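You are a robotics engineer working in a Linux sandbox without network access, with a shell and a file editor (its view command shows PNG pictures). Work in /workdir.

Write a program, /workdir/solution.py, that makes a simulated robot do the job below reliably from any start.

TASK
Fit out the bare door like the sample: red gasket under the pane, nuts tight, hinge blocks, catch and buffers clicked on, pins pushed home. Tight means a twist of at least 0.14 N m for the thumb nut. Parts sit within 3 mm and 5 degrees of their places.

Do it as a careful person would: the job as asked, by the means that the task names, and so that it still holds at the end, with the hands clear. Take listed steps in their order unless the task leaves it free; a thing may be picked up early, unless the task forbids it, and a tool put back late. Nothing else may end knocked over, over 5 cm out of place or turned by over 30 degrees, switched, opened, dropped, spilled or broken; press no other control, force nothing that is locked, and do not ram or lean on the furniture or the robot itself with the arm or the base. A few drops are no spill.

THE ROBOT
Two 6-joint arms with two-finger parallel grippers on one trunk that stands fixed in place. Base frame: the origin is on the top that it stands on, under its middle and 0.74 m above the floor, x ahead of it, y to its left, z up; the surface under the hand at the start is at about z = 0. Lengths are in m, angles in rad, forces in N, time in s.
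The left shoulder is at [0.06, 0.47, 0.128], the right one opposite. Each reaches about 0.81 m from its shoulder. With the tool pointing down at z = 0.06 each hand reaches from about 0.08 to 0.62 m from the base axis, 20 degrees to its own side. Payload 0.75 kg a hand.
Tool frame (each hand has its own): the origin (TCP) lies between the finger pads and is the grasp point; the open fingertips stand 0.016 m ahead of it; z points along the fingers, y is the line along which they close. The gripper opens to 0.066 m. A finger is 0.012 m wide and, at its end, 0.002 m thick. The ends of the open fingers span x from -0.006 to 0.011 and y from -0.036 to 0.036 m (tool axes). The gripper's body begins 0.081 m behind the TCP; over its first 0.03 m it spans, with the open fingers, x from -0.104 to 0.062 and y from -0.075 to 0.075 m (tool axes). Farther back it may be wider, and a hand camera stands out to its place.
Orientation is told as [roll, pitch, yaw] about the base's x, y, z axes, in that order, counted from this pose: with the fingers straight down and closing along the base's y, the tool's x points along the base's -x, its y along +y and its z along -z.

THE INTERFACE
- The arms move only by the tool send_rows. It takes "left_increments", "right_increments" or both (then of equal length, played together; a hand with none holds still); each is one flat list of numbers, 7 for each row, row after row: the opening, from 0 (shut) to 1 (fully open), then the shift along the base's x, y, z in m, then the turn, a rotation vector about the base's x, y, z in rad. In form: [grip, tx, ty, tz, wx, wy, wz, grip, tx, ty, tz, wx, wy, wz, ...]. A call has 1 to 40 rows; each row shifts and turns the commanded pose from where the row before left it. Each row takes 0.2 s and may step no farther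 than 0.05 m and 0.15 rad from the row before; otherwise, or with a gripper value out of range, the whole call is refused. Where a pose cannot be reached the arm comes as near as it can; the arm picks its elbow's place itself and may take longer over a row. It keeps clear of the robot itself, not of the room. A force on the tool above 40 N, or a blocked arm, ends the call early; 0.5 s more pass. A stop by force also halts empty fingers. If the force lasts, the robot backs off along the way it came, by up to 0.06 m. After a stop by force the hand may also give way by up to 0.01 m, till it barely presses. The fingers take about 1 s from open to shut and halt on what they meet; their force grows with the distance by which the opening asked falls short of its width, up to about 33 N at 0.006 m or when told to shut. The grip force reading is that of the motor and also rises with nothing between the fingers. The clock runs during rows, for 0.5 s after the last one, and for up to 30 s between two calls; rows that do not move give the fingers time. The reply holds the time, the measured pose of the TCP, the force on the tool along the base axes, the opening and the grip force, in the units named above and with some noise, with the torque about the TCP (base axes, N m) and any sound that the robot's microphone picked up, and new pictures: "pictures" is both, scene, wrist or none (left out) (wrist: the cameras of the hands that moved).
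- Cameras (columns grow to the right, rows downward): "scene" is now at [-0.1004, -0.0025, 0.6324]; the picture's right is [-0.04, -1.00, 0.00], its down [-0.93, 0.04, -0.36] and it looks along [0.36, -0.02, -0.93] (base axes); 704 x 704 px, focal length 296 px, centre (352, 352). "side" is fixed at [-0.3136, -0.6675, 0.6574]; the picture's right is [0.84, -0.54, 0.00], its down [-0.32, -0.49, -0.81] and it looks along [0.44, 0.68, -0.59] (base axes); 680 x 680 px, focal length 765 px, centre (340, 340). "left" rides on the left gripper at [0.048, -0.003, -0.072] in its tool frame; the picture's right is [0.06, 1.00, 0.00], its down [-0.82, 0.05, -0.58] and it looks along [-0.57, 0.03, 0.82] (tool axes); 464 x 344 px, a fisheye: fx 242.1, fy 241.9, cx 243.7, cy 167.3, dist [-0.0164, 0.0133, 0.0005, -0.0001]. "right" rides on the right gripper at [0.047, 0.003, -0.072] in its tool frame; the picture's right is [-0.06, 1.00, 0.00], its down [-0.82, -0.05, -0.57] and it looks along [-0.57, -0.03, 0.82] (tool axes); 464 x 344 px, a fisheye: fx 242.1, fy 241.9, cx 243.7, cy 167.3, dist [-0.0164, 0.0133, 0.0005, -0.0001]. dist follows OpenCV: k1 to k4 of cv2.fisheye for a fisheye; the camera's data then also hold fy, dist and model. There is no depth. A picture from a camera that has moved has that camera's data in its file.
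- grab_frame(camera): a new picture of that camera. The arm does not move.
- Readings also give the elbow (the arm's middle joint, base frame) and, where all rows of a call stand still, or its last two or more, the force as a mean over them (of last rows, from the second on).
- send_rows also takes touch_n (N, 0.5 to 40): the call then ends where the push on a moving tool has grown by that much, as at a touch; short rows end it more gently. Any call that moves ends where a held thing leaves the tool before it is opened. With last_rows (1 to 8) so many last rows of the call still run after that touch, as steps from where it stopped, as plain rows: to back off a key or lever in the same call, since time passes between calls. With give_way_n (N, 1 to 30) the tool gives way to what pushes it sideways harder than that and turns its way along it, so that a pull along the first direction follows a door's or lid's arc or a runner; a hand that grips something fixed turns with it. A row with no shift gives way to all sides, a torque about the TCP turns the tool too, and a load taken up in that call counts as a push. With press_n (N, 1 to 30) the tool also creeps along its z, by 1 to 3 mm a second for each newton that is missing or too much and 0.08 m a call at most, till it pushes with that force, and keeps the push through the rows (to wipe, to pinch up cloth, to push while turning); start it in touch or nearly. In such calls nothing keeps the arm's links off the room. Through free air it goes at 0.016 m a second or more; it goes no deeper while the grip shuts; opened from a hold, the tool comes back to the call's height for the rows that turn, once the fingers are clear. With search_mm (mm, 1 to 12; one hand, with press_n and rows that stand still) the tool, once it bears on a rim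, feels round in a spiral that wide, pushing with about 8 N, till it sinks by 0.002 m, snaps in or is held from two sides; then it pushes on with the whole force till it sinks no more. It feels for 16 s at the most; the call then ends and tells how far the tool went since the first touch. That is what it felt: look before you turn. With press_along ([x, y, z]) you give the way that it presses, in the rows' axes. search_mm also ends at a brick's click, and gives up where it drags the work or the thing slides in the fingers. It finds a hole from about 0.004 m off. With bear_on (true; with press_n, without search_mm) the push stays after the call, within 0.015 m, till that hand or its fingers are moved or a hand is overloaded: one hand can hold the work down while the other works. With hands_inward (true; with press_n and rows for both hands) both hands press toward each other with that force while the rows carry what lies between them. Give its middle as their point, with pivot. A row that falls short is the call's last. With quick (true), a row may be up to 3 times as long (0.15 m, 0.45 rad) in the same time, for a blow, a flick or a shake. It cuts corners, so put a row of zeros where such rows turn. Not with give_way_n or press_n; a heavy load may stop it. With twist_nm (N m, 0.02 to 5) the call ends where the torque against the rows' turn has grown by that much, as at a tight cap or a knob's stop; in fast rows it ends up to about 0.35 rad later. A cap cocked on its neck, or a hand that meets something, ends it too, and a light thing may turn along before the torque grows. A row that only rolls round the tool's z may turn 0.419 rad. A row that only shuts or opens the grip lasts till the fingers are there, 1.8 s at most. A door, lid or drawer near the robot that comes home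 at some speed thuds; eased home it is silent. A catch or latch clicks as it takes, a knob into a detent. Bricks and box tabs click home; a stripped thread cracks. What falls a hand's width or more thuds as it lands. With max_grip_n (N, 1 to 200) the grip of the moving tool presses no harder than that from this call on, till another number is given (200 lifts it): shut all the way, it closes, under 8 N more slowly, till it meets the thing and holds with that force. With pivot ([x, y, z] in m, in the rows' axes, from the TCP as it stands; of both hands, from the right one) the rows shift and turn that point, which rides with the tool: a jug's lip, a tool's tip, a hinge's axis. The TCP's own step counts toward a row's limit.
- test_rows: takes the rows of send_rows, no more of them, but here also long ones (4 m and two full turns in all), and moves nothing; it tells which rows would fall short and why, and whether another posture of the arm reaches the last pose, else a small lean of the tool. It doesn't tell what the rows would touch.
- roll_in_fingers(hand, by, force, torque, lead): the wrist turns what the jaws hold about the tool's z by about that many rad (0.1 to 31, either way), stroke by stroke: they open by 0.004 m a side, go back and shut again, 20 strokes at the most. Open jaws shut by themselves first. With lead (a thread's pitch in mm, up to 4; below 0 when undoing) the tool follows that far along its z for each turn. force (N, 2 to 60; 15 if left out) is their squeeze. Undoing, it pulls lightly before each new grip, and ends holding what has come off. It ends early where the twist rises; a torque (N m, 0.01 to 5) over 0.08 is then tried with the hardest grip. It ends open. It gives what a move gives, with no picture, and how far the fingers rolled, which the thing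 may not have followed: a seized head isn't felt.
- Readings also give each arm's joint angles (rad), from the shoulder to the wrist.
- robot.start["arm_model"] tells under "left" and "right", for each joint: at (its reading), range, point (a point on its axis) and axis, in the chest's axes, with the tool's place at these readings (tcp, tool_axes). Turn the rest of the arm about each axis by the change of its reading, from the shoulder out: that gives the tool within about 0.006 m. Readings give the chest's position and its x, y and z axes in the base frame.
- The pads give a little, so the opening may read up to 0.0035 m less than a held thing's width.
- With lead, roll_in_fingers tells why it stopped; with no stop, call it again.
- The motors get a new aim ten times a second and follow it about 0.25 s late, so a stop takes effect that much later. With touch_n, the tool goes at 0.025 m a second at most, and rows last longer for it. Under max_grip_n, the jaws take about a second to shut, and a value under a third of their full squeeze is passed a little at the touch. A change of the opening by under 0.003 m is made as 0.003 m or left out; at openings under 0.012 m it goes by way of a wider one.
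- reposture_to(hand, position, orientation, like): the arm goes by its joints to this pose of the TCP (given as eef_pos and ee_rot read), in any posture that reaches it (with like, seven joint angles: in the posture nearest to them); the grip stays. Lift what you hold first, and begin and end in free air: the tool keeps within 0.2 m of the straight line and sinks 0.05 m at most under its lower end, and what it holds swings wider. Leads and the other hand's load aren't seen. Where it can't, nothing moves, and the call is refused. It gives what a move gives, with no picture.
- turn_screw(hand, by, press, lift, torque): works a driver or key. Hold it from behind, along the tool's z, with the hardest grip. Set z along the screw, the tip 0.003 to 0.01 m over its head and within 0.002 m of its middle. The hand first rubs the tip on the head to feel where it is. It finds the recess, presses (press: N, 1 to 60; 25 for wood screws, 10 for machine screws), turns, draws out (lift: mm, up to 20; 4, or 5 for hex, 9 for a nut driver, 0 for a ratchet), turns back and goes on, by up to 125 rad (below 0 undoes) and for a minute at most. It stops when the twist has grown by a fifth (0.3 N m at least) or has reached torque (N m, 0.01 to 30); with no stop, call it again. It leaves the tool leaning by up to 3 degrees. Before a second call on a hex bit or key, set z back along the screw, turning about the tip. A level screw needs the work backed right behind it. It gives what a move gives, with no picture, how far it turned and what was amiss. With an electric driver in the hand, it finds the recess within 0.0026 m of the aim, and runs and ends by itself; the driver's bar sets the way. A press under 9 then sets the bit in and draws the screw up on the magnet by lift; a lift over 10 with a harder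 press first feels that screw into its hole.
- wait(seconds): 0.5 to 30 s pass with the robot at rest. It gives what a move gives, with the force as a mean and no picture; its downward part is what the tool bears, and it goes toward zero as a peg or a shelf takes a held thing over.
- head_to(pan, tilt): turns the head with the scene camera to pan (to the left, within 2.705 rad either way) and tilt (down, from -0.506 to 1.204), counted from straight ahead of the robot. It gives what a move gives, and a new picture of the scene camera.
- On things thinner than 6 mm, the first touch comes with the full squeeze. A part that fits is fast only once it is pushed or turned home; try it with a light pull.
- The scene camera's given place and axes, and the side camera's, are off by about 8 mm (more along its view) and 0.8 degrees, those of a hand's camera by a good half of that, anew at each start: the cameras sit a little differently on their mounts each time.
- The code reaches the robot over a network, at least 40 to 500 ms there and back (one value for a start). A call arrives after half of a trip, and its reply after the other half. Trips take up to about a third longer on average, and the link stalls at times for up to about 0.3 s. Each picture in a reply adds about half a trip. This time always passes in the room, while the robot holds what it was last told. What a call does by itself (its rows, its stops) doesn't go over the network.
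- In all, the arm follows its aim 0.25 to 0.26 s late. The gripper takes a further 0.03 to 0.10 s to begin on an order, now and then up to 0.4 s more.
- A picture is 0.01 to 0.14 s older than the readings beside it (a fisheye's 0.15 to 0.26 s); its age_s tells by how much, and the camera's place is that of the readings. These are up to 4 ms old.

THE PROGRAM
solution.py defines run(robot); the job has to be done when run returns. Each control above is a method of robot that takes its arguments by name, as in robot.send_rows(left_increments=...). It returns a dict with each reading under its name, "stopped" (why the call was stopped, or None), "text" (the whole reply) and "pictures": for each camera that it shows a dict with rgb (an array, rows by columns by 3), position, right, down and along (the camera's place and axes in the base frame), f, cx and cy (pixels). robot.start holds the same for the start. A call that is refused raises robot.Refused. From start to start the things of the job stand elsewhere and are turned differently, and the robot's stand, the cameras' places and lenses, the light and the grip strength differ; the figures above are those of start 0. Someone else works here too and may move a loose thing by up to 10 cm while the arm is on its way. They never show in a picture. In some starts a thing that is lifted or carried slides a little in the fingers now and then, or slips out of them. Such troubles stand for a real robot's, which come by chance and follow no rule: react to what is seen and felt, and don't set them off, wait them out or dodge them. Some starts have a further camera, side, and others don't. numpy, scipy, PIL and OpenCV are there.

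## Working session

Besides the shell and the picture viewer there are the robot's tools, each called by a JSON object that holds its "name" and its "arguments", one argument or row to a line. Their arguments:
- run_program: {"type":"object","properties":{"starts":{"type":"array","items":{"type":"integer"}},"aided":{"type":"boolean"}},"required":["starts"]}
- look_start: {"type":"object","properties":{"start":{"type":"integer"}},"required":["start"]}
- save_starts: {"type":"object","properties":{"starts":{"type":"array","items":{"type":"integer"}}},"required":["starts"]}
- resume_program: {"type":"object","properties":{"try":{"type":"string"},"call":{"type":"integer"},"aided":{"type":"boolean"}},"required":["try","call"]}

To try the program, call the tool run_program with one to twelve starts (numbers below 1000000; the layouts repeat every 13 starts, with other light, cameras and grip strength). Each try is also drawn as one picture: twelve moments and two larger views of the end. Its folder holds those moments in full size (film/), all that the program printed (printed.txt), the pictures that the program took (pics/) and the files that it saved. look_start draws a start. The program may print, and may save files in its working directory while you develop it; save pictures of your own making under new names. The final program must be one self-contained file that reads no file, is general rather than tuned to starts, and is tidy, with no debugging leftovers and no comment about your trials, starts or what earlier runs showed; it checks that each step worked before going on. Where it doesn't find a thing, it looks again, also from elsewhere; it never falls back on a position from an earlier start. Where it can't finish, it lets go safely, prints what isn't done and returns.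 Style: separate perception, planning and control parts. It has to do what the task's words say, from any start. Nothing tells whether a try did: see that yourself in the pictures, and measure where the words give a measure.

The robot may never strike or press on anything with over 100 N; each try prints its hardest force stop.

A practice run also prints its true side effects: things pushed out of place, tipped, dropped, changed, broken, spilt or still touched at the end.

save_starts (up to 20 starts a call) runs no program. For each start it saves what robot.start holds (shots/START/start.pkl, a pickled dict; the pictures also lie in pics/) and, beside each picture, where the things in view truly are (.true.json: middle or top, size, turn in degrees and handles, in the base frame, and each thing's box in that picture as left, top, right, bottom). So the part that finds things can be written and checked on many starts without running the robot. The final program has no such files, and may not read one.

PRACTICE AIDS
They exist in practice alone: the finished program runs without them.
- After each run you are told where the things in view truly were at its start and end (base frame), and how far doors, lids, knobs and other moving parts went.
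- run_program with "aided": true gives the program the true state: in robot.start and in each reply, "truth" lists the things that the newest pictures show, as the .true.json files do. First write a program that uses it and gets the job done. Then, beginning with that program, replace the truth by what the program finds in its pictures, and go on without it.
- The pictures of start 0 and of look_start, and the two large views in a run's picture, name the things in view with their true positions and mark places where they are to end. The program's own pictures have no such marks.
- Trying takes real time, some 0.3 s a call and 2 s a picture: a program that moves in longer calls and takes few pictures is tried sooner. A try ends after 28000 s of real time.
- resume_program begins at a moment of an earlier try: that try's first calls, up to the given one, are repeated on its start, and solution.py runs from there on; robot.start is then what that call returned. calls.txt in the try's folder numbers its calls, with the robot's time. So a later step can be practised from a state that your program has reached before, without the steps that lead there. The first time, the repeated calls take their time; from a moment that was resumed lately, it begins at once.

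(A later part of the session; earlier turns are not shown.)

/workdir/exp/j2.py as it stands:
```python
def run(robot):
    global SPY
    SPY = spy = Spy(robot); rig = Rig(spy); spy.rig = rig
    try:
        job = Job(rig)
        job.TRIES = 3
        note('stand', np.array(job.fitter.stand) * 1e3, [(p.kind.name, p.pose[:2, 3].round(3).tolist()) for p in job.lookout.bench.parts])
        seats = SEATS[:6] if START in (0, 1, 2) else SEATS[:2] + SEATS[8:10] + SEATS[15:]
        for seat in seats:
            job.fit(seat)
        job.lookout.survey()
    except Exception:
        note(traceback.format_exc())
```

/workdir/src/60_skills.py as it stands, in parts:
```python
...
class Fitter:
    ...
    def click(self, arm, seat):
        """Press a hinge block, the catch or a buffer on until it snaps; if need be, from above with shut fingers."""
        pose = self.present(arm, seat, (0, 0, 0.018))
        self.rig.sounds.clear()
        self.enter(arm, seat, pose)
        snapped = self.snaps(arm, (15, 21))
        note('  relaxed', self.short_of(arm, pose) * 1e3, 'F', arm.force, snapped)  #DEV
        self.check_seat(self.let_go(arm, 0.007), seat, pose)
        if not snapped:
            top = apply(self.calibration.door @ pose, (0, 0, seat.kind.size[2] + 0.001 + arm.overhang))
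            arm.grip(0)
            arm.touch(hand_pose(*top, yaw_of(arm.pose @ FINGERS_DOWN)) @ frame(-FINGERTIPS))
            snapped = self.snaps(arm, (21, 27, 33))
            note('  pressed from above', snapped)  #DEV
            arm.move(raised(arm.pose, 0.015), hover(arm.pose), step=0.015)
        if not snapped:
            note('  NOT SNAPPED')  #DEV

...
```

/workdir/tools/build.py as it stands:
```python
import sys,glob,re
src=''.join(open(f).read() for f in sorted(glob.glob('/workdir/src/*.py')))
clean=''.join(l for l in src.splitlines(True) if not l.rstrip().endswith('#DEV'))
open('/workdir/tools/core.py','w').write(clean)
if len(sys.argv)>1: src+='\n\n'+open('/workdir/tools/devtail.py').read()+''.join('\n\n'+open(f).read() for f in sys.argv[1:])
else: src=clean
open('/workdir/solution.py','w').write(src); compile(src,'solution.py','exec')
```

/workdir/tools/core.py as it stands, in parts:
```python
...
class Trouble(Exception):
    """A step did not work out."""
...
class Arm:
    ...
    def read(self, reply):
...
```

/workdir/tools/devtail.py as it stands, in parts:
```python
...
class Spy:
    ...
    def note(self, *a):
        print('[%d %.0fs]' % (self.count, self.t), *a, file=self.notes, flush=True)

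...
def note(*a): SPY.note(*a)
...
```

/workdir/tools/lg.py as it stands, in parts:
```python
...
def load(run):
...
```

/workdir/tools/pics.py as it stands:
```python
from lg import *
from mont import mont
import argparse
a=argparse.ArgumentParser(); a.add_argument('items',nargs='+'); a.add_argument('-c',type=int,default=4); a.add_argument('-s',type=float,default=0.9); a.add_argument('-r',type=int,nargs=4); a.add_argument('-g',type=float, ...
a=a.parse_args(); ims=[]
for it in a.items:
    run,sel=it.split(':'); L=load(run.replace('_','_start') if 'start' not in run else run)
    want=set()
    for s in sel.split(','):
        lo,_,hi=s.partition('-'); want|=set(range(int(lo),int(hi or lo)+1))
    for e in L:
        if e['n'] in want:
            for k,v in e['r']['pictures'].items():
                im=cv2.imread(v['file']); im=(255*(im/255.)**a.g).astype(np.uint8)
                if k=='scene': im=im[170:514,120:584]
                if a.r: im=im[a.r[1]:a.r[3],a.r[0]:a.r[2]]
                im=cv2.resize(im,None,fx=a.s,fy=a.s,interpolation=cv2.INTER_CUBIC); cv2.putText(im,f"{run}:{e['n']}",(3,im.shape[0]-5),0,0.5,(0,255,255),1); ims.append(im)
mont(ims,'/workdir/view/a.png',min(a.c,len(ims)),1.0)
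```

```bash
cd /workdir; sed -n '/PLACE left glazing bar at (0, -31)/,$p' runs/010_start2/notes.txt | grep -v "locate" | cut -c1-200 | head -100; ls runs/010_start1; ./py - <<'EOF'
from lg import *
L=load('010_start1'); print([t for t in L[210]['r']['truth'] if 'nut' in t['name']])
EOF
```

```text
[109 185s] PLACE left glazing bar at (0, -31) mm on the door
[111 188s]   > send_rows STOP:stopped in row 8 (left hand): the held thing left the tool; the commanded pose is now the measured one stopped in row 8 (left hand): the held thing left the tool; the com
[111 188s] TROUBLE the left hand was stopped: stopped in row 8 (left hand): the held thing left the tool; the commanded pose is now the measured one
[113 191s]   held | ['NONE']  | ['sur', '46', 'share', '0.41'] [  6.3   0.1   4.1  -3.8 947.0  -6.3] w 0.0
[115 195s] TAKE left glazing bar [ 123.7  151.7    0.0]
[118 202s]   grasp turn 180 lean 0.0 crowd 0.00 1
[123 210s]   gripped w 19.0 miss [ 0.6 -1.5 -0.9 -3.5 -0.6 -1.5] F [ 0.6 -2.8  0.1]
[124 212s]   held | ['sur', '15', 'share', '0.85'] [ 0.0 -0.4  0.1  0.1 78.0 -2.7] | ['sur', '3', 'share', '0.95'] [ -2.9  -0.4   4.2  -2.7 109.3  -2.9] w 19.0
[125 212s] PLACE left glazing bar at (0, -31) mm on the door
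[127 216s]   door ok sur 1 share 1.00 36/36 57/57 36/36 [ 0.1 -0.2 -0.4  1.1 -0.7  0.5]
[127 216s]   held | ['sur', '3', 'share', '0.68'] [-0.0 -0.1 -0.0  0.4  8.4 -0.7] | ['sur', '2', 'share', '0.77'] [-2.2 -0.1  4.6 -0.8 46.3 -1.9] w 19.0
[128 218s]   door ok sur 0 share 0.98 35/35 50/52 33/33 [ 0.2 -0.1 -0.1  0.6 -0.3 -0.1]
[128 218s]   held | ['sur', '9', 'share', '0.72'] [-0.0 -0.1 -0.1  0.3 15.0 -1.3] | ['sur', '2', 'share', '0.84'] [-1.2 -0.1  5.1 -3.1 51.5 -2.1] w 19.0
[131 222s]     dip 6.5: 0.95 [-0.4 -1.0  1.1] F [-0.1  3.9  0.1]
[132 223s]     dip 6.5: 0.78 [ 0.1 -0.4 -4.0] F [-0.2  5.1  1.9]
[132 223s]   enter [ 0.0  0.0] at [-0.4  0.0 12.5] tilt [-7.6  5.5  3.9] F [-0.2  5.1  1.9]
[133 224s]   lower [-2.1  0.3  6.6] F [ 0.5 -4.6  2.8]
[134 225s]   lower [-1.4 -0.1  1.4] F [ 1.9 -7.7  3.1]
[135 226s]   lower [ 0.1 -0.1 -3.1] F [-0.4  2.2  1.2]
[137 230s]   door ok sur 2 share 1.01 44/44 59/58 53/53 [ 2.1 -0.6 -0.2  1.0 -1.9  9.2]
[137 230s]   SEATED sur 2 share 0.99 147/148 27/28 148/148 28/28 [ 0.4  0.1 -2.3 15.7 24.3  8.1]
[138 235s] TAKE right thumb nut [  63.9 -219.6    0.0]
[141 240s]   grasp turn 330 lean 0.0 crowd 0.00 1
[147 249s]   gripped w 18.5 miss [-0.3  1.1 -0.9 -7.8  3.1 -0.8] F [ 0.1  2.1 -0.3]
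[148 251s]   held | ['sur', '0', 'share', '1.02'] [ 0.4 -0.1  0.2  0.4 -6.0 -0.0] | ['sur', '0', 'share', '1.00'] [  1.3  -0.1  -0.5   0.5 -40.8  -0.0] w 18.5
[149 251s] PLACE right thumb nut at (36, 31) mm on the door
[151 256s]   door ok sur 1 share 0.98 9/10 86/88 56/56 [-0.2  0.4 -0.0  0.6 -0.9 -2.2]
[151 256s]   held | ['sur', '4', 'share', '0.46'] [-0.4  0.1 -0.2 -1.2 -2.0 -0.0] | ['sur', '1', 'share', '0.49'] [  -1.3   -0.0    1.9    0.4 -141.5   -0.0] w 18.4
[152 258s]   door ok sur 5 share 0.99 9/9 89/90 50/50 [ 0.3  0.7  0.5  0.4 -1.2  0.2]
[152 258s]   held | ['sur', '2', 'share', '0.23'] [-0.3 -0.1 -0.2  0.7 -1.2 -0.0] | ['sur', '2', 'share', '0.62'] [  -0.0    0.1    1.1   -0.1 -209.8   -0.0] w 18.4
[154 258s]   stroke -2.85 2.85
[156 262s]   axis error [ 1.7 -3.6 -0.2] sway [    0.4     0.6     8.0     4.3    -9.8 -2609.7]
[157 263s]   door ok sur 2 share 0.98 12/13 21/21 68/69 56/57 [ 0.2  0.3 -0.5 -1.6  0.2 -3.1]
[157 263s]   held | ['sur', '2', 'share', '0.50'] [-0.3  0.1 -0.2 -0.5 -1.4  0.0] | ['sur', '3', 'share', '0.81'] [   0.7    0.1    1.3   -0.9 -254.8   -0.0] w 18.4
[157 263s]   SLID
[159 266s]     dip 6.8: 1.11 [ 0.1  0.2 -0.6] F [ 0.5 -0.1  2.3]
[159 266s]   enter [ 0.0  0.0] at [-0.2 -0.0  7.9] tilt [ 0.4 -2.9  6.6] F [ 0.5 -0.1  2.3]
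[160 268s]     dip 6.8: 0.14 [ 0.3  0.5  4.9] F [-2.2 -5.8  7.5]
[161 269s]     dip 6.8: 0.24 [ 0.6  1.1  3.3] F [-0.4 -5.0 13.5]
[161 269s]    rests [-1.4  1.7 10.0] lean [ 163.2  187.2] roll -2.72 F [-0.4 -5.0 13.5] Tz 0.050 w 18.5
[162 272s]   > send_rows STOP:stopped in row 7 (right hand): the torque grew by the amount asked; the commanded pose is now the measured one stopped in row 7 (right hand): the torque grew by the amoun
[162 272s]    turned [ 0.3  1.0  3.8] lean [ 158.4  174.0] roll -0.38 F [-0.1 -0.3  0.7] Tz 0.110 w 18.7
[163 273s]    tighten [ 0.3  1.0  3.8] lean [ 158.4  174.0] roll -0.38 F [ 1.0  1.9  1.2] Tz -0.090 w 18.7
[164 274s]    tighten [ 0.3  1.0  3.8] lean [ 159.0  175.8] roll -0.37 F [-1.1 -1.9 -2.3] Tz -0.140 w 18.7
[165 276s]    tighten [ 0.3  1.0  3.8] lean [ 160.7  175.2] roll -0.34 F [ 0.5  1.0  0.4] Tz -0.130 w 18.7
[166 277s]    tighten [ 0.3  1.0  3.8] lean [ 160.8  174.1] roll -0.33 F [-0.3 -2.2 -2.3] Tz -0.120 w 18.7
[167 278s]    tighten [ 0.3  1.0  3.8] lean [ 160.0  173.7] roll -0.31 F [-0.3 -2.1 -2.4] Tz -0.090 w 18.7
[168 279s]    tighten [ 0.3  0.9  3.8] lean [ 160.1  173.6] roll -0.29 F [-0.1 -1.6 -0.7] Tz -0.090 w 18.7
[169 280s]    tighten [ 0.3  0.9  3.8] lean [ 160.9  173.1] roll -0.27 F [-0.7 -2.1 -1.0] Tz -0.110 w 18.5
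[170 282s]    tighten [ 0.3  0.9  3.7] lean [ 162.4  172.7] roll -0.24 F [-0.6 -1.3 -0.3] Tz -0.100 w 18.5
[171 283s]    tighten [ 0.3  0.9  3.7] lean [ 161.0  171.1] roll -0.23 F [-0.1 -1.3 -1.5] Tz -0.110 w 18.5
[172 284s]    tighten [ 0.3  0.9  3.7] lean [ 161.4  171.1] roll -0.21 F [-0.9 -1.4 -1.9] Tz -0.160 w 18.5
[173 285s]    tighten [ 0.3  0.8  3.7] lean [ 161.6  171.1] roll -0.18 F [ 0.5 -0.7 -0.5] Tz -0.070 w 18.5
[174 287s]    tighten [ 0.4  0.8  3.6] lean [ 161.8  170.9] roll -0.16 F [-0.1 -0.9 -0.1] Tz -0.090 w 18.5
[178 291s]   door ok sur 0 share 0.99 93/95 65/65 [-0.1  0.7  0.1  0.2 -1.5  4.0]
[178 291s]   SEATED sur 1 share 0.62 1/7 8/8 10/10 7/7 8/8 7/8 0/10 0/8 [-0.9  0.0  0.7 -6.4 12.5  0.0]
[178 291s] TAKE right thumb nut [   8.1 -246.3    0.0]
[181 296s]   grasp turn 0 lean 0.0 crowd 0.00 1
[186 303s]   gripped w 18.5 miss [ -0.5  -1.1  -2.9 -16.7  -2.2   5.0] F [-1.5  3.1 -0.7]
[187 305s]   held | ['sur', '0', 'share', '1.03'] [ 0.3 -0.2  0.3  0.9 -4.6 -0.0] | ['sur', '0', 'share', '1.03'] [  0.6  -0.2   0.4   0.9 -29.0  -0.0] w 18.5
[188 305s] PLACE right thumb nut at (36, -31) mm on the door
[190 310s]   door ok sur 1 share 1.00 41/41 21/21 71/71 50/50 [-0.6 -0.5  0.5 -1.1 -0.5 -0.3]
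[190 310s]   held | ['sur', '1', 'share', '0.74'] [-0.2  0.1 -0.1  1.1 -1.3 -0.0] | ['sur', '4', 'share', '0.92'] [   0.8    0.3    1.6   -1.3 -237.3   -0.0] w 18.5
[190 310s]   SLID
[191 311s]   door ok sur 1 share 1.00 43/43 26/26 62/62 42/42 [ 0.0  0.3 -0.7  0.8  1.0 -1.3]
[191 311s]   held | ['sur', '0', 'share', '1.00'] [ 0.1  0.0  0.1  0.1 -0.3  0.0] | ['sur', '1', 'share', '1.00'] [  1.0   0.0   1.2  -0.3 -95.2   0.0] w 18.5
[193 311s]   stroke -2.85 2.85
[195 315s]   axis error [14.6 12.9 -4.2] sway [   -5.7    19.4   -29.3    26.7    34.6 -2613.6]
[196 317s]   door ok sur 0 share 0.99 31/31 30/31 84/84 [ 0.3  0.2 -0.2 -0.4 -0.9  0.3]
[196 317s]   held | ['sur', '1', 'share', '0.49'] [ 0.2  0.2  0.1 -2.5  0.5 -0.0] | ['sur', '2', 'share', '0.51'] [   1.9    0.2   -0.8   -2.3 -108.4   -0.0] w 18.5
[198 320s]     dip 5.8: 1.09 [-0.8 -0.1  0.6] F [ 1.2  0.5  1.5]
[199 321s]     dip 5.8: 0.53 [ 0.2  0.7 -2.5] F [-0.2 -4.2  7.4]
[199 321s]   enter [ 0.0  0.0] at [-0.7 -0.2  6.0] tilt [-0.4 -1.2 -1.0] F [-0.2 -4.2  7.4]
[200 322s]     dip 5.8: -0.00 [ 0.2  0.7  4.0] F [-1.4 -8.8 12.3]
[201 324s]     dip 5.8: 0.30 [ 0.3  0.9  2.2] F [-1.0 -6.7 16.1]
[201 324s]    rests [-0.2 -0.3  9.9] lean [ 130.5  182.4] roll -2.71 F [-1.0 -6.7 16.1] Tz -0.070 w 18.5
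[202 329s]   > send_rows STOP:stopped in row 14 (right hand): the torque grew by the amount asked; the commanded pose is now the measured one stopped in row 14 (right hand): the torque grew by the amo
[202 329s]    turned [-1.5  1.0  1.4] lean [ 130.3  177.0] roll 2.83 F [ 0.5  2.4  2.6] Tz 0.020 w 18.0
[203 330s]    tighten [-1.5  0.9  1.4] lean [ 129.1  177.2] roll 2.84 F [ 1.1  0.7  0.4] Tz -0.190 w 18.0
[204 331s]    tighten [-1.5  0.9  1.3] lean [ 129.9  177.4] roll 2.85 F [-0.5 -1.2  0.6] Tz -0.200 w 18.0
[205 332s]    tighten [-1.4  1.0  1.3] lean [ 132.4  177.5] roll 2.88 F [ 0.1 -1.2  0.4] Tz -0.220 w 18.0
[206 333s]    tighten [-1.4  1.0  1.4] lean [ 133.3  177.8] roll 2.90 F [ 0.2 -1.6 -0.2] Tz -0.240 w 18.0
[207 335s]    tighten [-1.4  1.0  1.3] lean [ 135.2  176.7] roll 2.92 F [ 0.0  2.9  0.6] Tz -0.220 w 18.0
[208 336s]    tighten [-1.4  1.0  1.3] lean [ 133.6  176.5] roll 2.94 F [-0.6  0.1 -1.4] Tz -0.180 w 18.0
[209 337s]    tighten [-1.3  1.0  1.3] lean [ 135.8  176.4] roll 2.96 F [-0.4  2.3 -1.7] Tz -0.200 w 18.0
[210 338s]    tighten [-1.3  1.0  1.3] lean [ 137.0  176.7] roll 2.98 F [ 0.3 -2.2 -0.3] Tz -0.200 w 18.0
[211 340s]    tighten [-1.3  1.0  1.2] lean [ 136.3  176.4] roll 3.01 F [ 0.6  2.5  0.2] Tz -0.170 w 17.9
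[212 341s]    tighten [-1.3  1.0  1.2] lean [ 138.8  176.2] roll 3.02 F [ 0.1  1.4  0.6] Tz -0.220 w 18.0
[213 342s]    tighten [-1.3  1.0  1.2] lean [ 136.2  176.9] roll 3.03 F [ 0.5 -0.4 -1.0] Tz -0.310 w 17.9
[214 343s]    tighten [-1.3  1.0  1.2] lean [ 134.4  176.8] roll 3.03 F [ 1.0 -0.8 -0.9] Tz -0.450 w 17.9
[218 348s]   door ok sur 2 share 1.00 25/25 62/62 85/85 [-1.7  1.9 -0.2  0.2 -0.7  1.9]
[218 348s]   SEATED sur 0 share 0.64 8/8 9/9 8/8 8/8 5/9 0/8 4/8 0/8 [ 0.3  0.0  0.1  5.8  0.9  0.0]
calls.txt
film
film.png
log.pkl
notes.txt
pics
printed.txt
solution.pyTraceback (most recent call last):
  File "<stdin>", line 1, in <module>
  File "/workdir/tools/lg.py", line 2, in <module>
    from core import *
  File "/workdir/tools/core.py", line 1519
    def pass_on(self, arm, taker):
IndentationError: expected an indented block after 'if' statement on line 1517
```

```bash
cd /workdir; python3 - <<'EOF'
def sub(path, a, b):
    s=open(path).read(); assert s.count(a)==1, (path, a, s.count(a)); open(path,'w').write(s.replace(a,b))
sub('src/60_skills.py','''        if not snapped:
            note('  NOT SNAPPED')  #DEV
''','''        if not snapped:
            raise Trouble(f"the {seat} does not snap on")
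''')
EOF
python3 tools/build.py exp/j2.py; ./py - <<'EOF'
from lg import *
for run,ns in (('010_start1',(210,219,221,222,227)),('010_start2',(148,151,152,157,187,190,191))):
  L=load(run)
  for n in ns:
    print(run,n,[ {k:v for k,v in t.items() if k not in('name','size')} for t in L[n]['r']['truth'] if 'nut' in t['name'] and t['centre'][2]>0.02])
EOF
./py tools/pics.py 010_1:219,221,222,227 010_2:148,151,157,190 -s 3 -c 4 -r 190 80 310 190
```

```text
010_start1 210 [{'centre': [0.203, 0.028, 0.027], 'yaw': -140.0, 'tilt': 0, 'foot_top_z': [0.02, 0.034]}]
010_start1 219 [{'centre': [0.041, -0.207, 0.075], 'yaw': -116.0, 'tilt': 1, 'foot_top_z': [0.068, 0.082]}, {'centre': [0.203, 0.028, 0.027], 'yaw': -140.0, 'tilt': 0, 'foot_top_z': [0.02, 0.034]}]
010_start1 221 [{'centre': [0.144, 0.051, 0.061], 'yaw': -125.0, 'tilt': 0, 'foot_top_z': [0.054, 0.068]}, {'centre': [0.203, 0.028, 0.027], 'yaw': -140.0, 'tilt': 0, 'foot_top_z': [0.02, 0.034]}]
010_start1 222 [{'centre': [0.15, 0.053, 0.042], 'yaw': -125.0, 'tilt': 9, 'foot_top_z': [0.033, 0.051]}, {'centre': [0.203, 0.028, 0.027], 'yaw': -140.0, 'tilt': 0, 'foot_top_z': [0.02, 0.034]}]
010_start1 227 [{'centre': [0.143, 0.051, 0.045], 'yaw': 106.0, 'tilt': 10, 'foot_top_z': [0.036, 0.055]}, {'centre': [0.203, 0.028, 0.027], 'yaw': -140.0, 'tilt': 0, 'foot_top_z': [0.02, 0.034]}]
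010_start2 148 [{'centre': [0.06, -0.217, 0.072], 'yaw': -76.0, 'tilt': 1, 'foot_top_z': [0.065, 0.079]}]
010_start2 151 [{'centre': [0.22, -0.004, 0.063], 'yaw': -85.0, 'tilt': 3, 'foot_top_z': [0.056, 0.071]}]
010_start2 152 [{'centre': [0.218, -0.004, 0.044], 'yaw': -85.0, 'tilt': 2, 'foot_top_z': [0.037, 0.052]}]
010_start2 157 [{'centre': [0.218, -0.001, 0.05], 'yaw': 66.0, 'tilt': 2, 'foot_top_z': [0.042, 0.057]}]
010_start2 187 [{'centre': [0.003, -0.244, 0.07], 'yaw': -106.0, 'tilt': 1, 'foot_top_z': [0.062, 0.077]}, {'centre': [0.217, -0.003, 0.031], 'yaw': -81.0, 'tilt': 0, 'foot_top_z': [0.024, 0.038]}]
010_start2 190 [{'centre': [0.162, -0.026, 0.063], 'yaw': -145.0, 'tilt': 1, 'foot_top_z': [0.056, 0.07]}, {'centre': [0.217, -0.003, 0.031], 'yaw': -81.0, 'tilt': 0, 'foot_top_z': [0.024, 0.038]}]
010_start2 191 [{'centre': [0.158, -0.022, 0.044], 'yaw': -145.0, 'tilt': 13, 'foot_top_z': [0.034, 0.054]}, {'centre': [0.217, -0.003, 0.031], 'yaw': -81.0, 'tilt': 0, 'foot_top_z': [0.024, 0.038]}]
```

View /workdir/view/a.png

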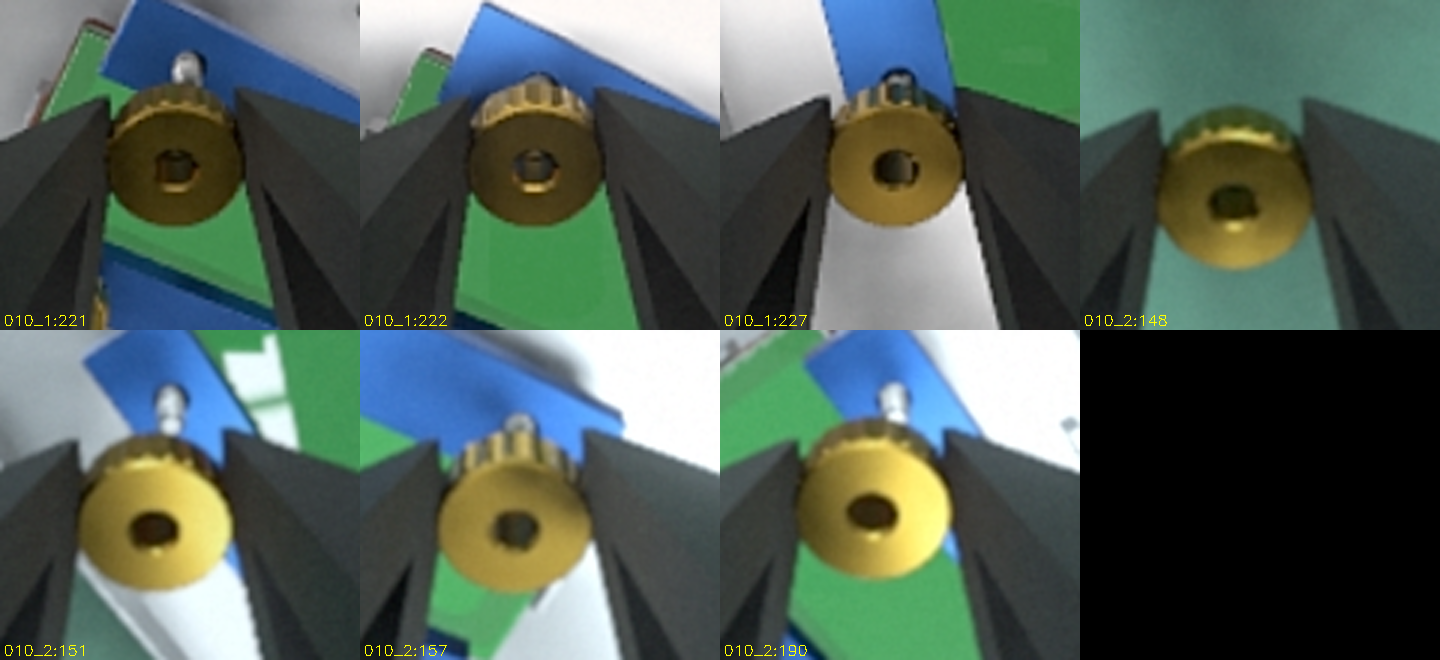

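```bash
cd /workdir; sed -n '/TAKE right hinge block/,$p' runs/010_start4/notes.txt | grep -v "door ok" | cut -c1-170 | head -110
```

```text
[123 216s] TAKE right hinge block [ 198.0 -192.2    0.0]
[125 220s]   locate hinge block mat sur 2 share 0.97 77/81 24/25 47/47 33/34 25/25 [-0.5 -0.1  0.0  0.0  0.0 14.8]
[126 220s]   grasp turn 0 lean 0.0 crowd 0.00 1
[127 222s]   locate hinge block mat sur 1 share 1.00 81/81 25/25 81/81 25/25 [  0.9   0.8   0.0   0.0   0.0 -15.0]
[130 226s]   gripped w 17.4 miss [ 0.9 -0.1 -0.0 -4.4  1.1 -0.3] F [-0.7 -1.0  3.3]
[131 227s]   held | ['sur', '1', 'share', '0.97'] [ -0.1   0.3  -0.4  -1.6  -1.8 -16.8] | ['sur', '1', 'share', '0.97'] [  0.0   0.3  -0.7  -1.8  -1.8 -16.6] w 17.4
[131 227s] PLACE right hinge block at (14, 0) mm on the door
[133 232s]   held | ['sur', '0', 'share', '0.79'] [ 0.0  0.0  0.0  0.1  0.0  0.4] | ['sur', '3', 'share', '0.92'] [-2.2  0.1  5.8  0.1 37.4  2.3] w 17.4
[134 233s]   held | ['sur', '0', 'share', '0.80'] [-0.0  0.0 -0.0  0.6  0.3  0.9] | ['sur', '4', 'share', '0.95'] [-2.8  0.1  6.9  2.4 47.5 -1.5] w 17.4
[134 233s]   SLID
[135 235s]   lower [  1.2   0.3  26.9] F [-0.3  1.3  1.6]
[136 236s]   lower [ 0.8 -0.0 20.1] F [-0.1  1.3  2.5]
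[137 237s]   lower [-0.4  0.1 12.7] F [ 0.5  0.8  1.2]
[138 238s]   lower [-1.1 -0.4  6.3] F [ 1.3  1.6  5.3]
[139 240s]   lower [-1.1 -1.1  6.0] F [  2.2   2.6  12.9]
[139 240s] TROUBLE the hinge block sticks on its way down
[140 241s]   held | ['sur', '2', 'share', '0.72'] [-0.2  0.1 -0.2  3.1  0.2  0.7] | ['sur', '4', 'share', '0.96'] [  3.0  -0.0  -7.3   2.8 -32.1   0.8] w 17.4
[140 241s]   SLID
[141 243s] PLACE right hinge block at (14, 0) mm on the door
[143 244s]   held | ['sur', '0', 'share', '0.99'] [ 0.0  0.0  0.0  1.4 -0.2  0.8] | ['sur', '0', 'share', '0.98'] [ 0.2  0.0 -0.3  1.6 -1.2  1.4] w 17.4
[144 246s]   held | ['sur', '0', 'share', '0.81'] [ 0.0  0.0 -0.0  1.4  1.2  0.7] | ['sur', '3', 'share', '0.94'] [-2.5  0.1  6.0  4.4 43.4 -2.2] w 17.4
[145 247s]   lower [ 0.2 -0.2 21.3] F [ 0.8  0.9  0.8]
[146 248s]   lower [-0.1 -0.0 13.4] F [ 0.3  1.2  3.3]
[147 249s]   lower [ 0.0 -0.3  6.4] F [ 1.1  0.2  2.0]
[148 250s]   lower [ 0.2  0.7 -0.5] F [ 0.0  1.7  1.9]
[151 261s] TAKE left hinge block [ 153.8   38.0   12.0]
[153 266s]   locate hinge block green sur 1 share 0.97 81/81 25/25 81/81 19/25 [ -1.8   0.4  -0.0   0.0   0.0 -27.4]
[154 266s]   grasp turn 180 lean 0.0 crowd 0.00 1
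[155 268s]   locate hinge block green sur 1 share 0.92 77/81 25/25 76/81 18/25 [ 0.2  0.1 -0.0  0.0  0.0 -3.8]
[159 273s]   gripped w 17.4 miss [-0.1  1.0 -1.0  0.4 -2.3 -0.5] F [ 1.4 -4.9 -0.3]
[160 275s]   held | ['sur', '1', 'share', '0.96'] [-0.4 -0.4 -0.5 -0.3 -0.5  4.4] | ['sur', '0', 'share', '0.95'] [-0.8 -0.4 -1.2 -0.0  0.9  4.4] w 17.4
[161 275s] PLACE left hinge block at (-98, 52) mm on the door
[163 279s]   held | ['sur', '1', 'share', '1.01'] [-0.1  0.1  0.0  0.0 -1.6 -3.3] | ['sur', '1', 'share', '1.00'] [-0.4  0.1 -0.5  0.0 -2.4 -3.9] w 17.4
[164 281s]   held | ['sur', '0', 'share', '0.60'] [ 0.0  0.0 -0.0 -1.3 -0.5 -1.0] | ['sur', '0', 'share', '0.60'] [-0.1  0.1 -0.4 -0.1 -5.2 -1.7] w 17.4
[166 283s]     dip 3.7: 1.22 [ 0.2  0.7  1.6] F [-0.7 -0.2  0.8]
[167 284s]     dip 3.7: 0.69 [ 0.0  0.9 -1.0] F [ 0.9 -1.1  2.2]
[167 284s]   enter [ 0.0  0.0] at [-0.9 -0.1  2.8] tilt [-1.6 -0.7  1.6] F [ 0.9 -1.1  2.2]
[168 286s]   > send_rows  heard: snap
[168 286s]   press 15 z 36.5 F [-2.0  3.8 15.7]
[169 288s]   relaxed [-1.7 -0.8 -1.3] F [-0.5  0.8  1.5] True
[171 291s]   SEATED sur 9 share 0.90 70/81 25/25 77/81 19/25 [  0.5   0.2   4.0  -2.3 -65.3  -1.3]
[172 296s] TAKE right hinge block [297.5 -94.5   0.0]
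[174 300s]   locate hinge block mat sur 0 share 1.00 81/81 25/25 80/81 25/25 [-0.0 -0.6  0.0  0.0  0.0 -2.3]
[175 300s]   grasp turn 0 lean 0.0 crowd 0.00 1
[176 303s]   locate hinge block mat sur 1 share 1.00 81/81 25/25 80/81 25/25 [ 0.4 -0.0  0.0  0.0  0.0 -4.7]
[179 306s]   gripped w 17.6 miss [ 1.4  0.5  0.8  0.0 -6.0 -1.7] F [-0.5 -1.6  3.2]
[180 308s]   held | ['sur', '3', 'share', '0.97'] [ -0.0   0.2   0.0  -3.8  -0.3 -27.3] | ['sur', '3', 'share', '0.97'] [ -0.1   0.2   0.1  -3.8  -0.4 -27.4] w 17.6
[181 308s] PLACE right hinge block at (98, 52) mm on the door
[183 311s]   held | ['sur', '0', 'share', '0.99'] [-0.0 -0.1 -0.1 -1.5  0.9 -0.7] | ['sur', '0', 'share', '0.99'] [ 0.3 -0.1 -0.7 -1.9  3.7 -1.7] w 17.6
[184 312s]   held | ['sur', '1', 'share', '0.70'] [ 0.2 -0.0  0.1  0.1  1.0  1.0] | ['sur', '0', 'share', '0.71'] [ 0.3 -0.0 -0.2 -0.3  1.4  1.0] w 17.6
[186 315s]     dip 5.6: 0.95 [-0.3 -0.7  1.2] F [-2.0 -2.9  4.4]
[187 316s]     dip 5.6: 1.05 [ 0.2  0.1 -4.7] F [-1.4 -4.3  4.5]
[187 316s]   enter [ 0.0  0.0] at [ 0.1 -0.2 -0.8] tilt [ 6.4  1.4 -4.9] F [-1.4 -4.3  4.5]
[188 318s]   press 15 z 33.3 F [-3.2 -7.9 16.5]
[189 320s]   > send_rows  heard: snap
[189 320s]   press 21 z 32.5 F [-2.2 -6.4 20.2]
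[190 323s]   relaxed [ 0.4 -0.6 -1.8] F [-1.7 -2.9  1.5] True
[192 326s]   SEATED sur 0 share 0.66 80/81 2/25 34/81 24/25 [-0.3 -0.6 -0.7  1.1  2.9  4.7]
[192 326s] TAKE right hinge pin [ 353.2 -192.9   14.0]
[195 332s] TROUBLE the hinge pin is not where it was seen
[199 343s] TAKE right hinge pin [ 353.2 -192.9   14.0]
[202 354s] TROUBLE the hinge pin is not where it was seen
[206 365s] TAKE right hinge pin [ 353.2 -193.0   14.0]
[209 376s] TROUBLE the hinge pin is not where it was seen
[213 387s] Traceback (most recent call last):
  File "solution.py", line 1824, in run
    job.fit(seat)
    ~~~~~~~^^^^^^
  File "solution.py", line 1758, in fit
    raise Trouble(f"the {seat} could not be fitted")
<run_path>.Trouble: the hinge pin at (-80, 52) mm on the door could not be fitted
```

```bash
cd /workdir; sed -n '/TAKE right hinge block/,/TAKE right hinge pin/p' runs/010_start5/notes.txt | grep -v "door ok\|locate" | cut -c1-170 | head -70
```

```text
[83 157s] TAKE right hinge block [ 184.8 -302.0    0.0]
[86 161s]   grasp turn 0 lean 0.0 crowd 0.00 1
[91 169s]   gripped w 16.9 miss [  0.6  -0.9  -2.8  -6.4   9.9 -11.9] F [ 1.3  2.5  0.3]
[92 171s]   held | ['sur', '0', 'share', '0.98'] [-0.0  0.1 -0.3 -0.6  2.8 -4.2] | ['sur', '0', 'share', '0.99'] [ 0.2  0.0 -0.7 -0.7  3.1 -4.3] w 16.9
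[93 171s] PLACE right hinge block at (-98, 52) mm on the door
[95 177s]   held | ['sur', '0', 'share', '0.90'] [-0.1 -0.1 -0.1 -0.9 -0.0 -0.1] | ['sur', '0', 'share', '0.90'] [ 0.1 -0.1 -0.4 -1.0  1.0  0.2] w 16.9
[96 179s]   held | ['sur', '0', 'share', '0.64'] [-0.1  0.0 -0.1 -0.0  0.4  0.8] | ['sur', '0', 'share', '0.64'] [ 0.1 -0.1 -0.7 -0.6  6.0  0.6] w 16.9
[98 182s]     dip 7.0: 0.70 [ 0.5  0.1  1.5] F [-2.3 -8.0  2.3]
[99 183s]     dip 7.0: 0.78 [-0.1  0.1 -3.9] F [-0.2 -0.8  6.7]
[99 183s]   enter [ 0.0  0.0] at [ 0.1  0.1 -0.1] tilt [ 3.6 -3.8  1.8] F [-0.2 -0.8  6.7]
[100 185s]   press 15 z 36.2 F [  0.8   2.0  15.8]
[101 187s]   > send_rows  heard: snap
[101 187s]   press 21 z 35.0 F [-0.6 -4.2 22.0]
[102 189s]   relaxed [ 1.2  0.0 -1.5] F [ 0.3 -4.1  4.6] True
[104 193s]   SEATED sur 3 share 0.61 77/81 1/25 3/47 23/34 25/25 [  2.7  -0.0   1.8   6.9   3.1 -10.5]
[104 193s] TAKE right hinge block [ 137.5 -194.0    0.0]
[107 196s]   grasp turn 0 lean 0.0 crowd 0.00 1
[111 203s]   gripped w 17.2 miss [ 0.8  0.8  0.9  2.8 -6.5  1.3] F [-1.0  2.2  4.7]
[112 204s]   held | ['sur', '0', 'share', '0.96'] [-0.1  0.0 -0.4 -2.4  2.1  2.2] | ['sur', '0', 'share', '0.97'] [ 0.0  0.0 -0.7 -2.3  2.3  2.6] w 17.2
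[113 204s] PLACE right hinge block at (98, 52) mm on the door
[115 207s]   held | ['sur', '0', 'share', '0.97'] [ 0.0 -0.1 -0.0 -2.3  0.4  0.9] | ['sur', '0', 'share', '0.97'] [ 0.1 -0.1 -0.2 -2.3  2.1  0.9] w 17.2
[116 209s]   held | ['sur', '0', 'share', '0.57'] [-0.1 -0.0 -0.1  0.4 -1.0  0.9] | ['sur', '0', 'share', '0.57'] [ 0.1 -0.0 -0.5  0.5 -1.3  1.0] w 17.2
[118 212s]     dip 3.8: 0.84 [ 0.4 -0.5  2.9] F [-0.6  1.4  1.4]
[119 213s]     dip 3.8: 1.37 [ 0.1 -0.1 -2.2] F [-0.2  0.4  1.5]
[119 213s]   enter [ 0.0  0.0] at [-0.0 -0.2  1.6] tilt [-2.1 -0.5  0.0] F [-0.2  0.4  1.5]
[120 215s]   > send_rows  heard: snap
[120 215s]   press 15 z 31.8 F [-1.5 -3.6 13.7]
[121 218s]   relaxed [-0.7  0.6 -0.7] F [-1.1 -1.9  3.0] True
[123 221s]   SEATED sur 1 share 0.83 80/81 4/25 67/81 25/25 [ 0.2 -0.4 -1.9  3.3  5.9 -6.4]
[123 221s] TAKE right hinge pin [ 257.0 -254.1   14.0]
```

```bash
cd /workdir; ls; wc -l src/*.py; cat src/10_base.py
```

```text
exp
old
pics
py
runs
shots
solution.py
src
start0
tools
view
  212 src/10_base.py
  279 src/20_view.py
  124 src/30_calib.py
  129 src/35_parts.py
  197 src/40_plan.py
  261 src/50_control.py
  474 src/60_skills.py
   82 src/70_job.py
 1758 total
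"""Fit out the bare housing door like the sample.

Perception  finds the door and the parts in pictures, and learns from the door's rim and from the
            fingers where each hand and its camera truly are.
Planning    chooses the hand, its turn and a free spot to pass a part over.
Control     moves the soft arms to true poses, and picks, places, screws and pushes.

Poses are 4 x 4 matrices. The door's frame has x along the door, y toward its hinges and z up from the bench.
"""
from copy import copy
from dataclasses import dataclass, replace

import cv2
import numpy as np
from scipy.spatial.transform import Rotation

cv2.setNumThreads(1)

SIDES = ("left", "right")
UP = np.array([0.0, 0.0, 1.0])


class Trouble(Exception):
    """A step did not work out."""


# ======================================================================================================
# Geometry
# ======================================================================================================

def turn_matrix(vector):
    return cv2.Rodrigues(np.asarray(vector, float))[0]


def turn_vector(matrix):
    return Rotation.from_matrix(matrix).as_rotvec()


def frame(place=(0, 0, 0), turn=(0, 0, 0)):
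    """A pose from a place and either a rotation vector or a rotation matrix."""
    pose = np.eye(4)
    pose[:3, :3] = turn if np.ndim(turn) == 2 else turn_matrix(turn)
    pose[:3, 3] = place
    return pose


def flat(x, y, z=0.0, yaw=0.0):
    return frame((x, y, z), (0, 0, yaw))


def inverse(pose):
    return frame(-pose[:3, :3].T @ pose[:3, 3], pose[:3, :3].T)


def apply(pose, points):
    return np.asarray(points) @ pose[:3, :3].T + pose[:3, 3]


def raised(pose, height):
    return frame((0, 0, height)) @ pose


def nudged(pose, twist):
    """The pose shifted and turned about its own origin, along the outer axes."""
    return frame(pose[:3, 3] + twist[:3], turn_matrix(twist[3:]) @ pose[:3, :3])


def gap(start, goal):
    """The twist that nudges start to goal."""
    return np.r_[goal[:3, 3] - start[:3, 3], turn_vector(goal[:3, :3] @ start[:3, :3].T)]


def yaw_of(pose):
    return np.arctan2(pose[1, 0], pose[0, 0])


def wrap(angle, period=2 * np.pi):
    return (angle + period / 2) % period - period / 2


def length(vector):
    return np.linalg.norm(vector, axis=-1)


def unit(vectors):
    return vectors / (length(vectors)[..., None] + 1e-12)


def slopes(function, at, step=1e-6):
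    """A function's value and its Jacobian."""
    value = function(at)
    return value, np.stack([(function(at + step * e) - value) / step for e in np.eye(len(at))], 1)


FINGERS_DOWN = frame(turn=np.diag([-1.0, 1.0, -1.0]))


def hand_pose(x, y, z, yaw):
    """Fingers straight down; the camera looks along the heading yaw."""
    return flat(x, y, z, yaw) @ FINGERS_DOWN


class Chain:
    """The joints of one arm, as its motors read them."""

    MOVING = [0, 1, 3, 4, 5, 6]

    def __init__(self, start, side):
        model, chest = start["arm_model"][side], np.array(start["chest position"])
        self.zero = np.array(model["at"])[self.MOVING]
        self.points = np.array(model["point"])[self.MOVING] + chest
        self.axes = unit(np.array(model["axis"])[self.MOVING])
        self.limits = np.array(model["range"])[self.MOVING]
        axes = Rotation.from_matrix(np.array(model["tool_axes"]).T).as_matrix()
        self.tool = frame(np.array(model["tcp"]) + chest, axes)
        self.shoulder = self.points[1]

    def walk(self, joints):
        """The tool's pose and its Jacobian."""
        turn, shift, points, axes = np.eye(3), np.zeros(3), [], []
        for point, axis, angle in zip(self.points, self.axes, joints - self.zero):
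            points.append(turn @ point + shift)
            axes.append(turn @ axis)
            turn = turn @ turn_matrix(axis * angle)
            shift = points[-1] - turn @ point
        pose = frame(shift, turn) @ self.tool
        return pose, np.vstack([np.cross(axes, pose[:3, 3] - np.array(points)).T, np.array(axes).T])

    def pose(self, joints):
        return self.walk(joints)[0]

    def solve(self, goal, joints):
        """The joints, near the given ones, that bring the tool to the goal or close to it."""
        joints = np.array(joints, float)
        for _ in range(40):
            pose, jacobian = self.walk(joints)
            error = gap(pose, goal)
            if np.abs(error).max() < 1e-6:
                break
            step = np.linalg.solve(jacobian.T @ jacobian + 1e-6 * np.eye(6), jacobian.T @ error)
            joints += step / max(1.0, np.abs(step).max() / 0.4)
            joints[2] = max(joints[2], 0.3)
        return joints


# ======================================================================================================
# What the things look like
# ======================================================================================================

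DOOR_HALF = np.array([0.125, 0.07])
WINDOW_HALF = np.array([0.05, 0.02])
FLOOR_Z, RIM_Z, STUD_Z = 0.002, 0.0145, 0.032
TIP = 0.016                 # the fingertips stand this far ahead of the TCP
FULL_OPENING = 0.066

# Straight edges of a finger's outline in the tool frame, y from its inner face: tip, back and ridge.
FINGER_EDGES = 1e-3 * np.array([[[6.0, -0.3, 19.6], [-3.0, 0.13, 13.3]],
                                [[-3.0, 0.33, 11.4], [-21.6, 5.52, -38.9]],
                                [[8.7, 2.97, 13.2], [15.9, 18.9, -23.2]]])


@dataclass(frozen=True)
class Kind:
    """A kind of part. Its frame lies in the middle of its foot, with x along its length."""
    name: str
    paint: str
    size: tuple
    tips: float             # how far above its foot the fingertips stand when they hold it
    rest: float = 0.0       # the height of its foot on its wooden rack, if it has one
    round: bool = False
    layers: tuple = ((1, 0), (1, 1))    # the scale and the relative height of the sections that show

    @property
    def bodies(self):
        """The corners of the convex bodies that make up its outline."""
        half, height = np.array(self.size[:2]) / 2, self.size[2]
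        angles = np.linspace(0, 2 * np.pi, 32, endpoint=False)
        circle = np.c_[np.cos(angles), np.sin(angles)]
        if self is PIN:
            return [np.vstack([np.c_[np.full(32, x), circle * radius + [0, half[1]]] for x in ends])
                    for radius, ends in ((half[1], (-PIN_HEAD / 2, PIN_HEAD / 2)), (0.0028, (PIN_HEAD / 2, PIN_TIP)))]
        ring = (circle if self.round else np.array([[1, 1], [-1, 1], [-1, -1], [1, -1]])) * half
        return [np.vstack([np.c_[ring * scale, np.full(len(ring), share * height)] for scale, share in self.layers])]

    def lying_on(self, ground):
        """Its height and tilt on a ground of this paint."""
        if ground == "wood":
            return frame((0, 0, self.rest))
        return frame((0, 0, GROUNDS[ground]), (0, PIN_DROOP * (self is PIN), 0))


GROUNDS = {"mat": 0.0, "steel": FLOOR_Z, "green": 0.012}    # heights of the bench, the door's floor and its pane
PIN_HEAD, PIN_TIP = 0.012, 0.044    # a pin's frame lies under the middle of its head, x toward its tip
PIN_DROOP = 0.08                    # the tilt of a pin that lies on a flat ground

GASKET = Kind("gasket", "red", (0.116, 0.052, 0.004), 0.0, rest=0.016)
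PANE = Kind("pane", "green", (0.116, 0.052, 0.006), 0.001, rest=0.016)
BAR = Kind("glazing bar", "blue", (0.104, 0.020, 0.008), 0.002)
NUT = Kind("thumb nut", "brass", (0.020, 0.020, 0.014), 0.004, round=True, layers=((1, 0.95), (1, 1)))
BLOCK = Kind("hinge block", "black", (0.024, 0.018, 0.033), 0.016)
CATCH = Kind("catch", "white", (0.036, 0.014, 0.018), 0.006)
BUFFER = Kind("buffer", "black", (0.015, 0.015, 0.018), 0.007, round=True, layers=((1, 0), (1, 0.8), (0.8, 1)))
PIN = Kind("hinge pin", "chrome", (0.050, 0.012, 0.012), 0.002, rest=0.014)
KINDS = (GASKET, PANE, BAR, NUT, BLOCK, CATCH, BUFFER, PIN)


@dataclass(eq=False)
class Part:
    """A loose part, and the paint of the ground that it lies on."""
    kind: Kind
    pose: np.ndarray
    ground: str
```

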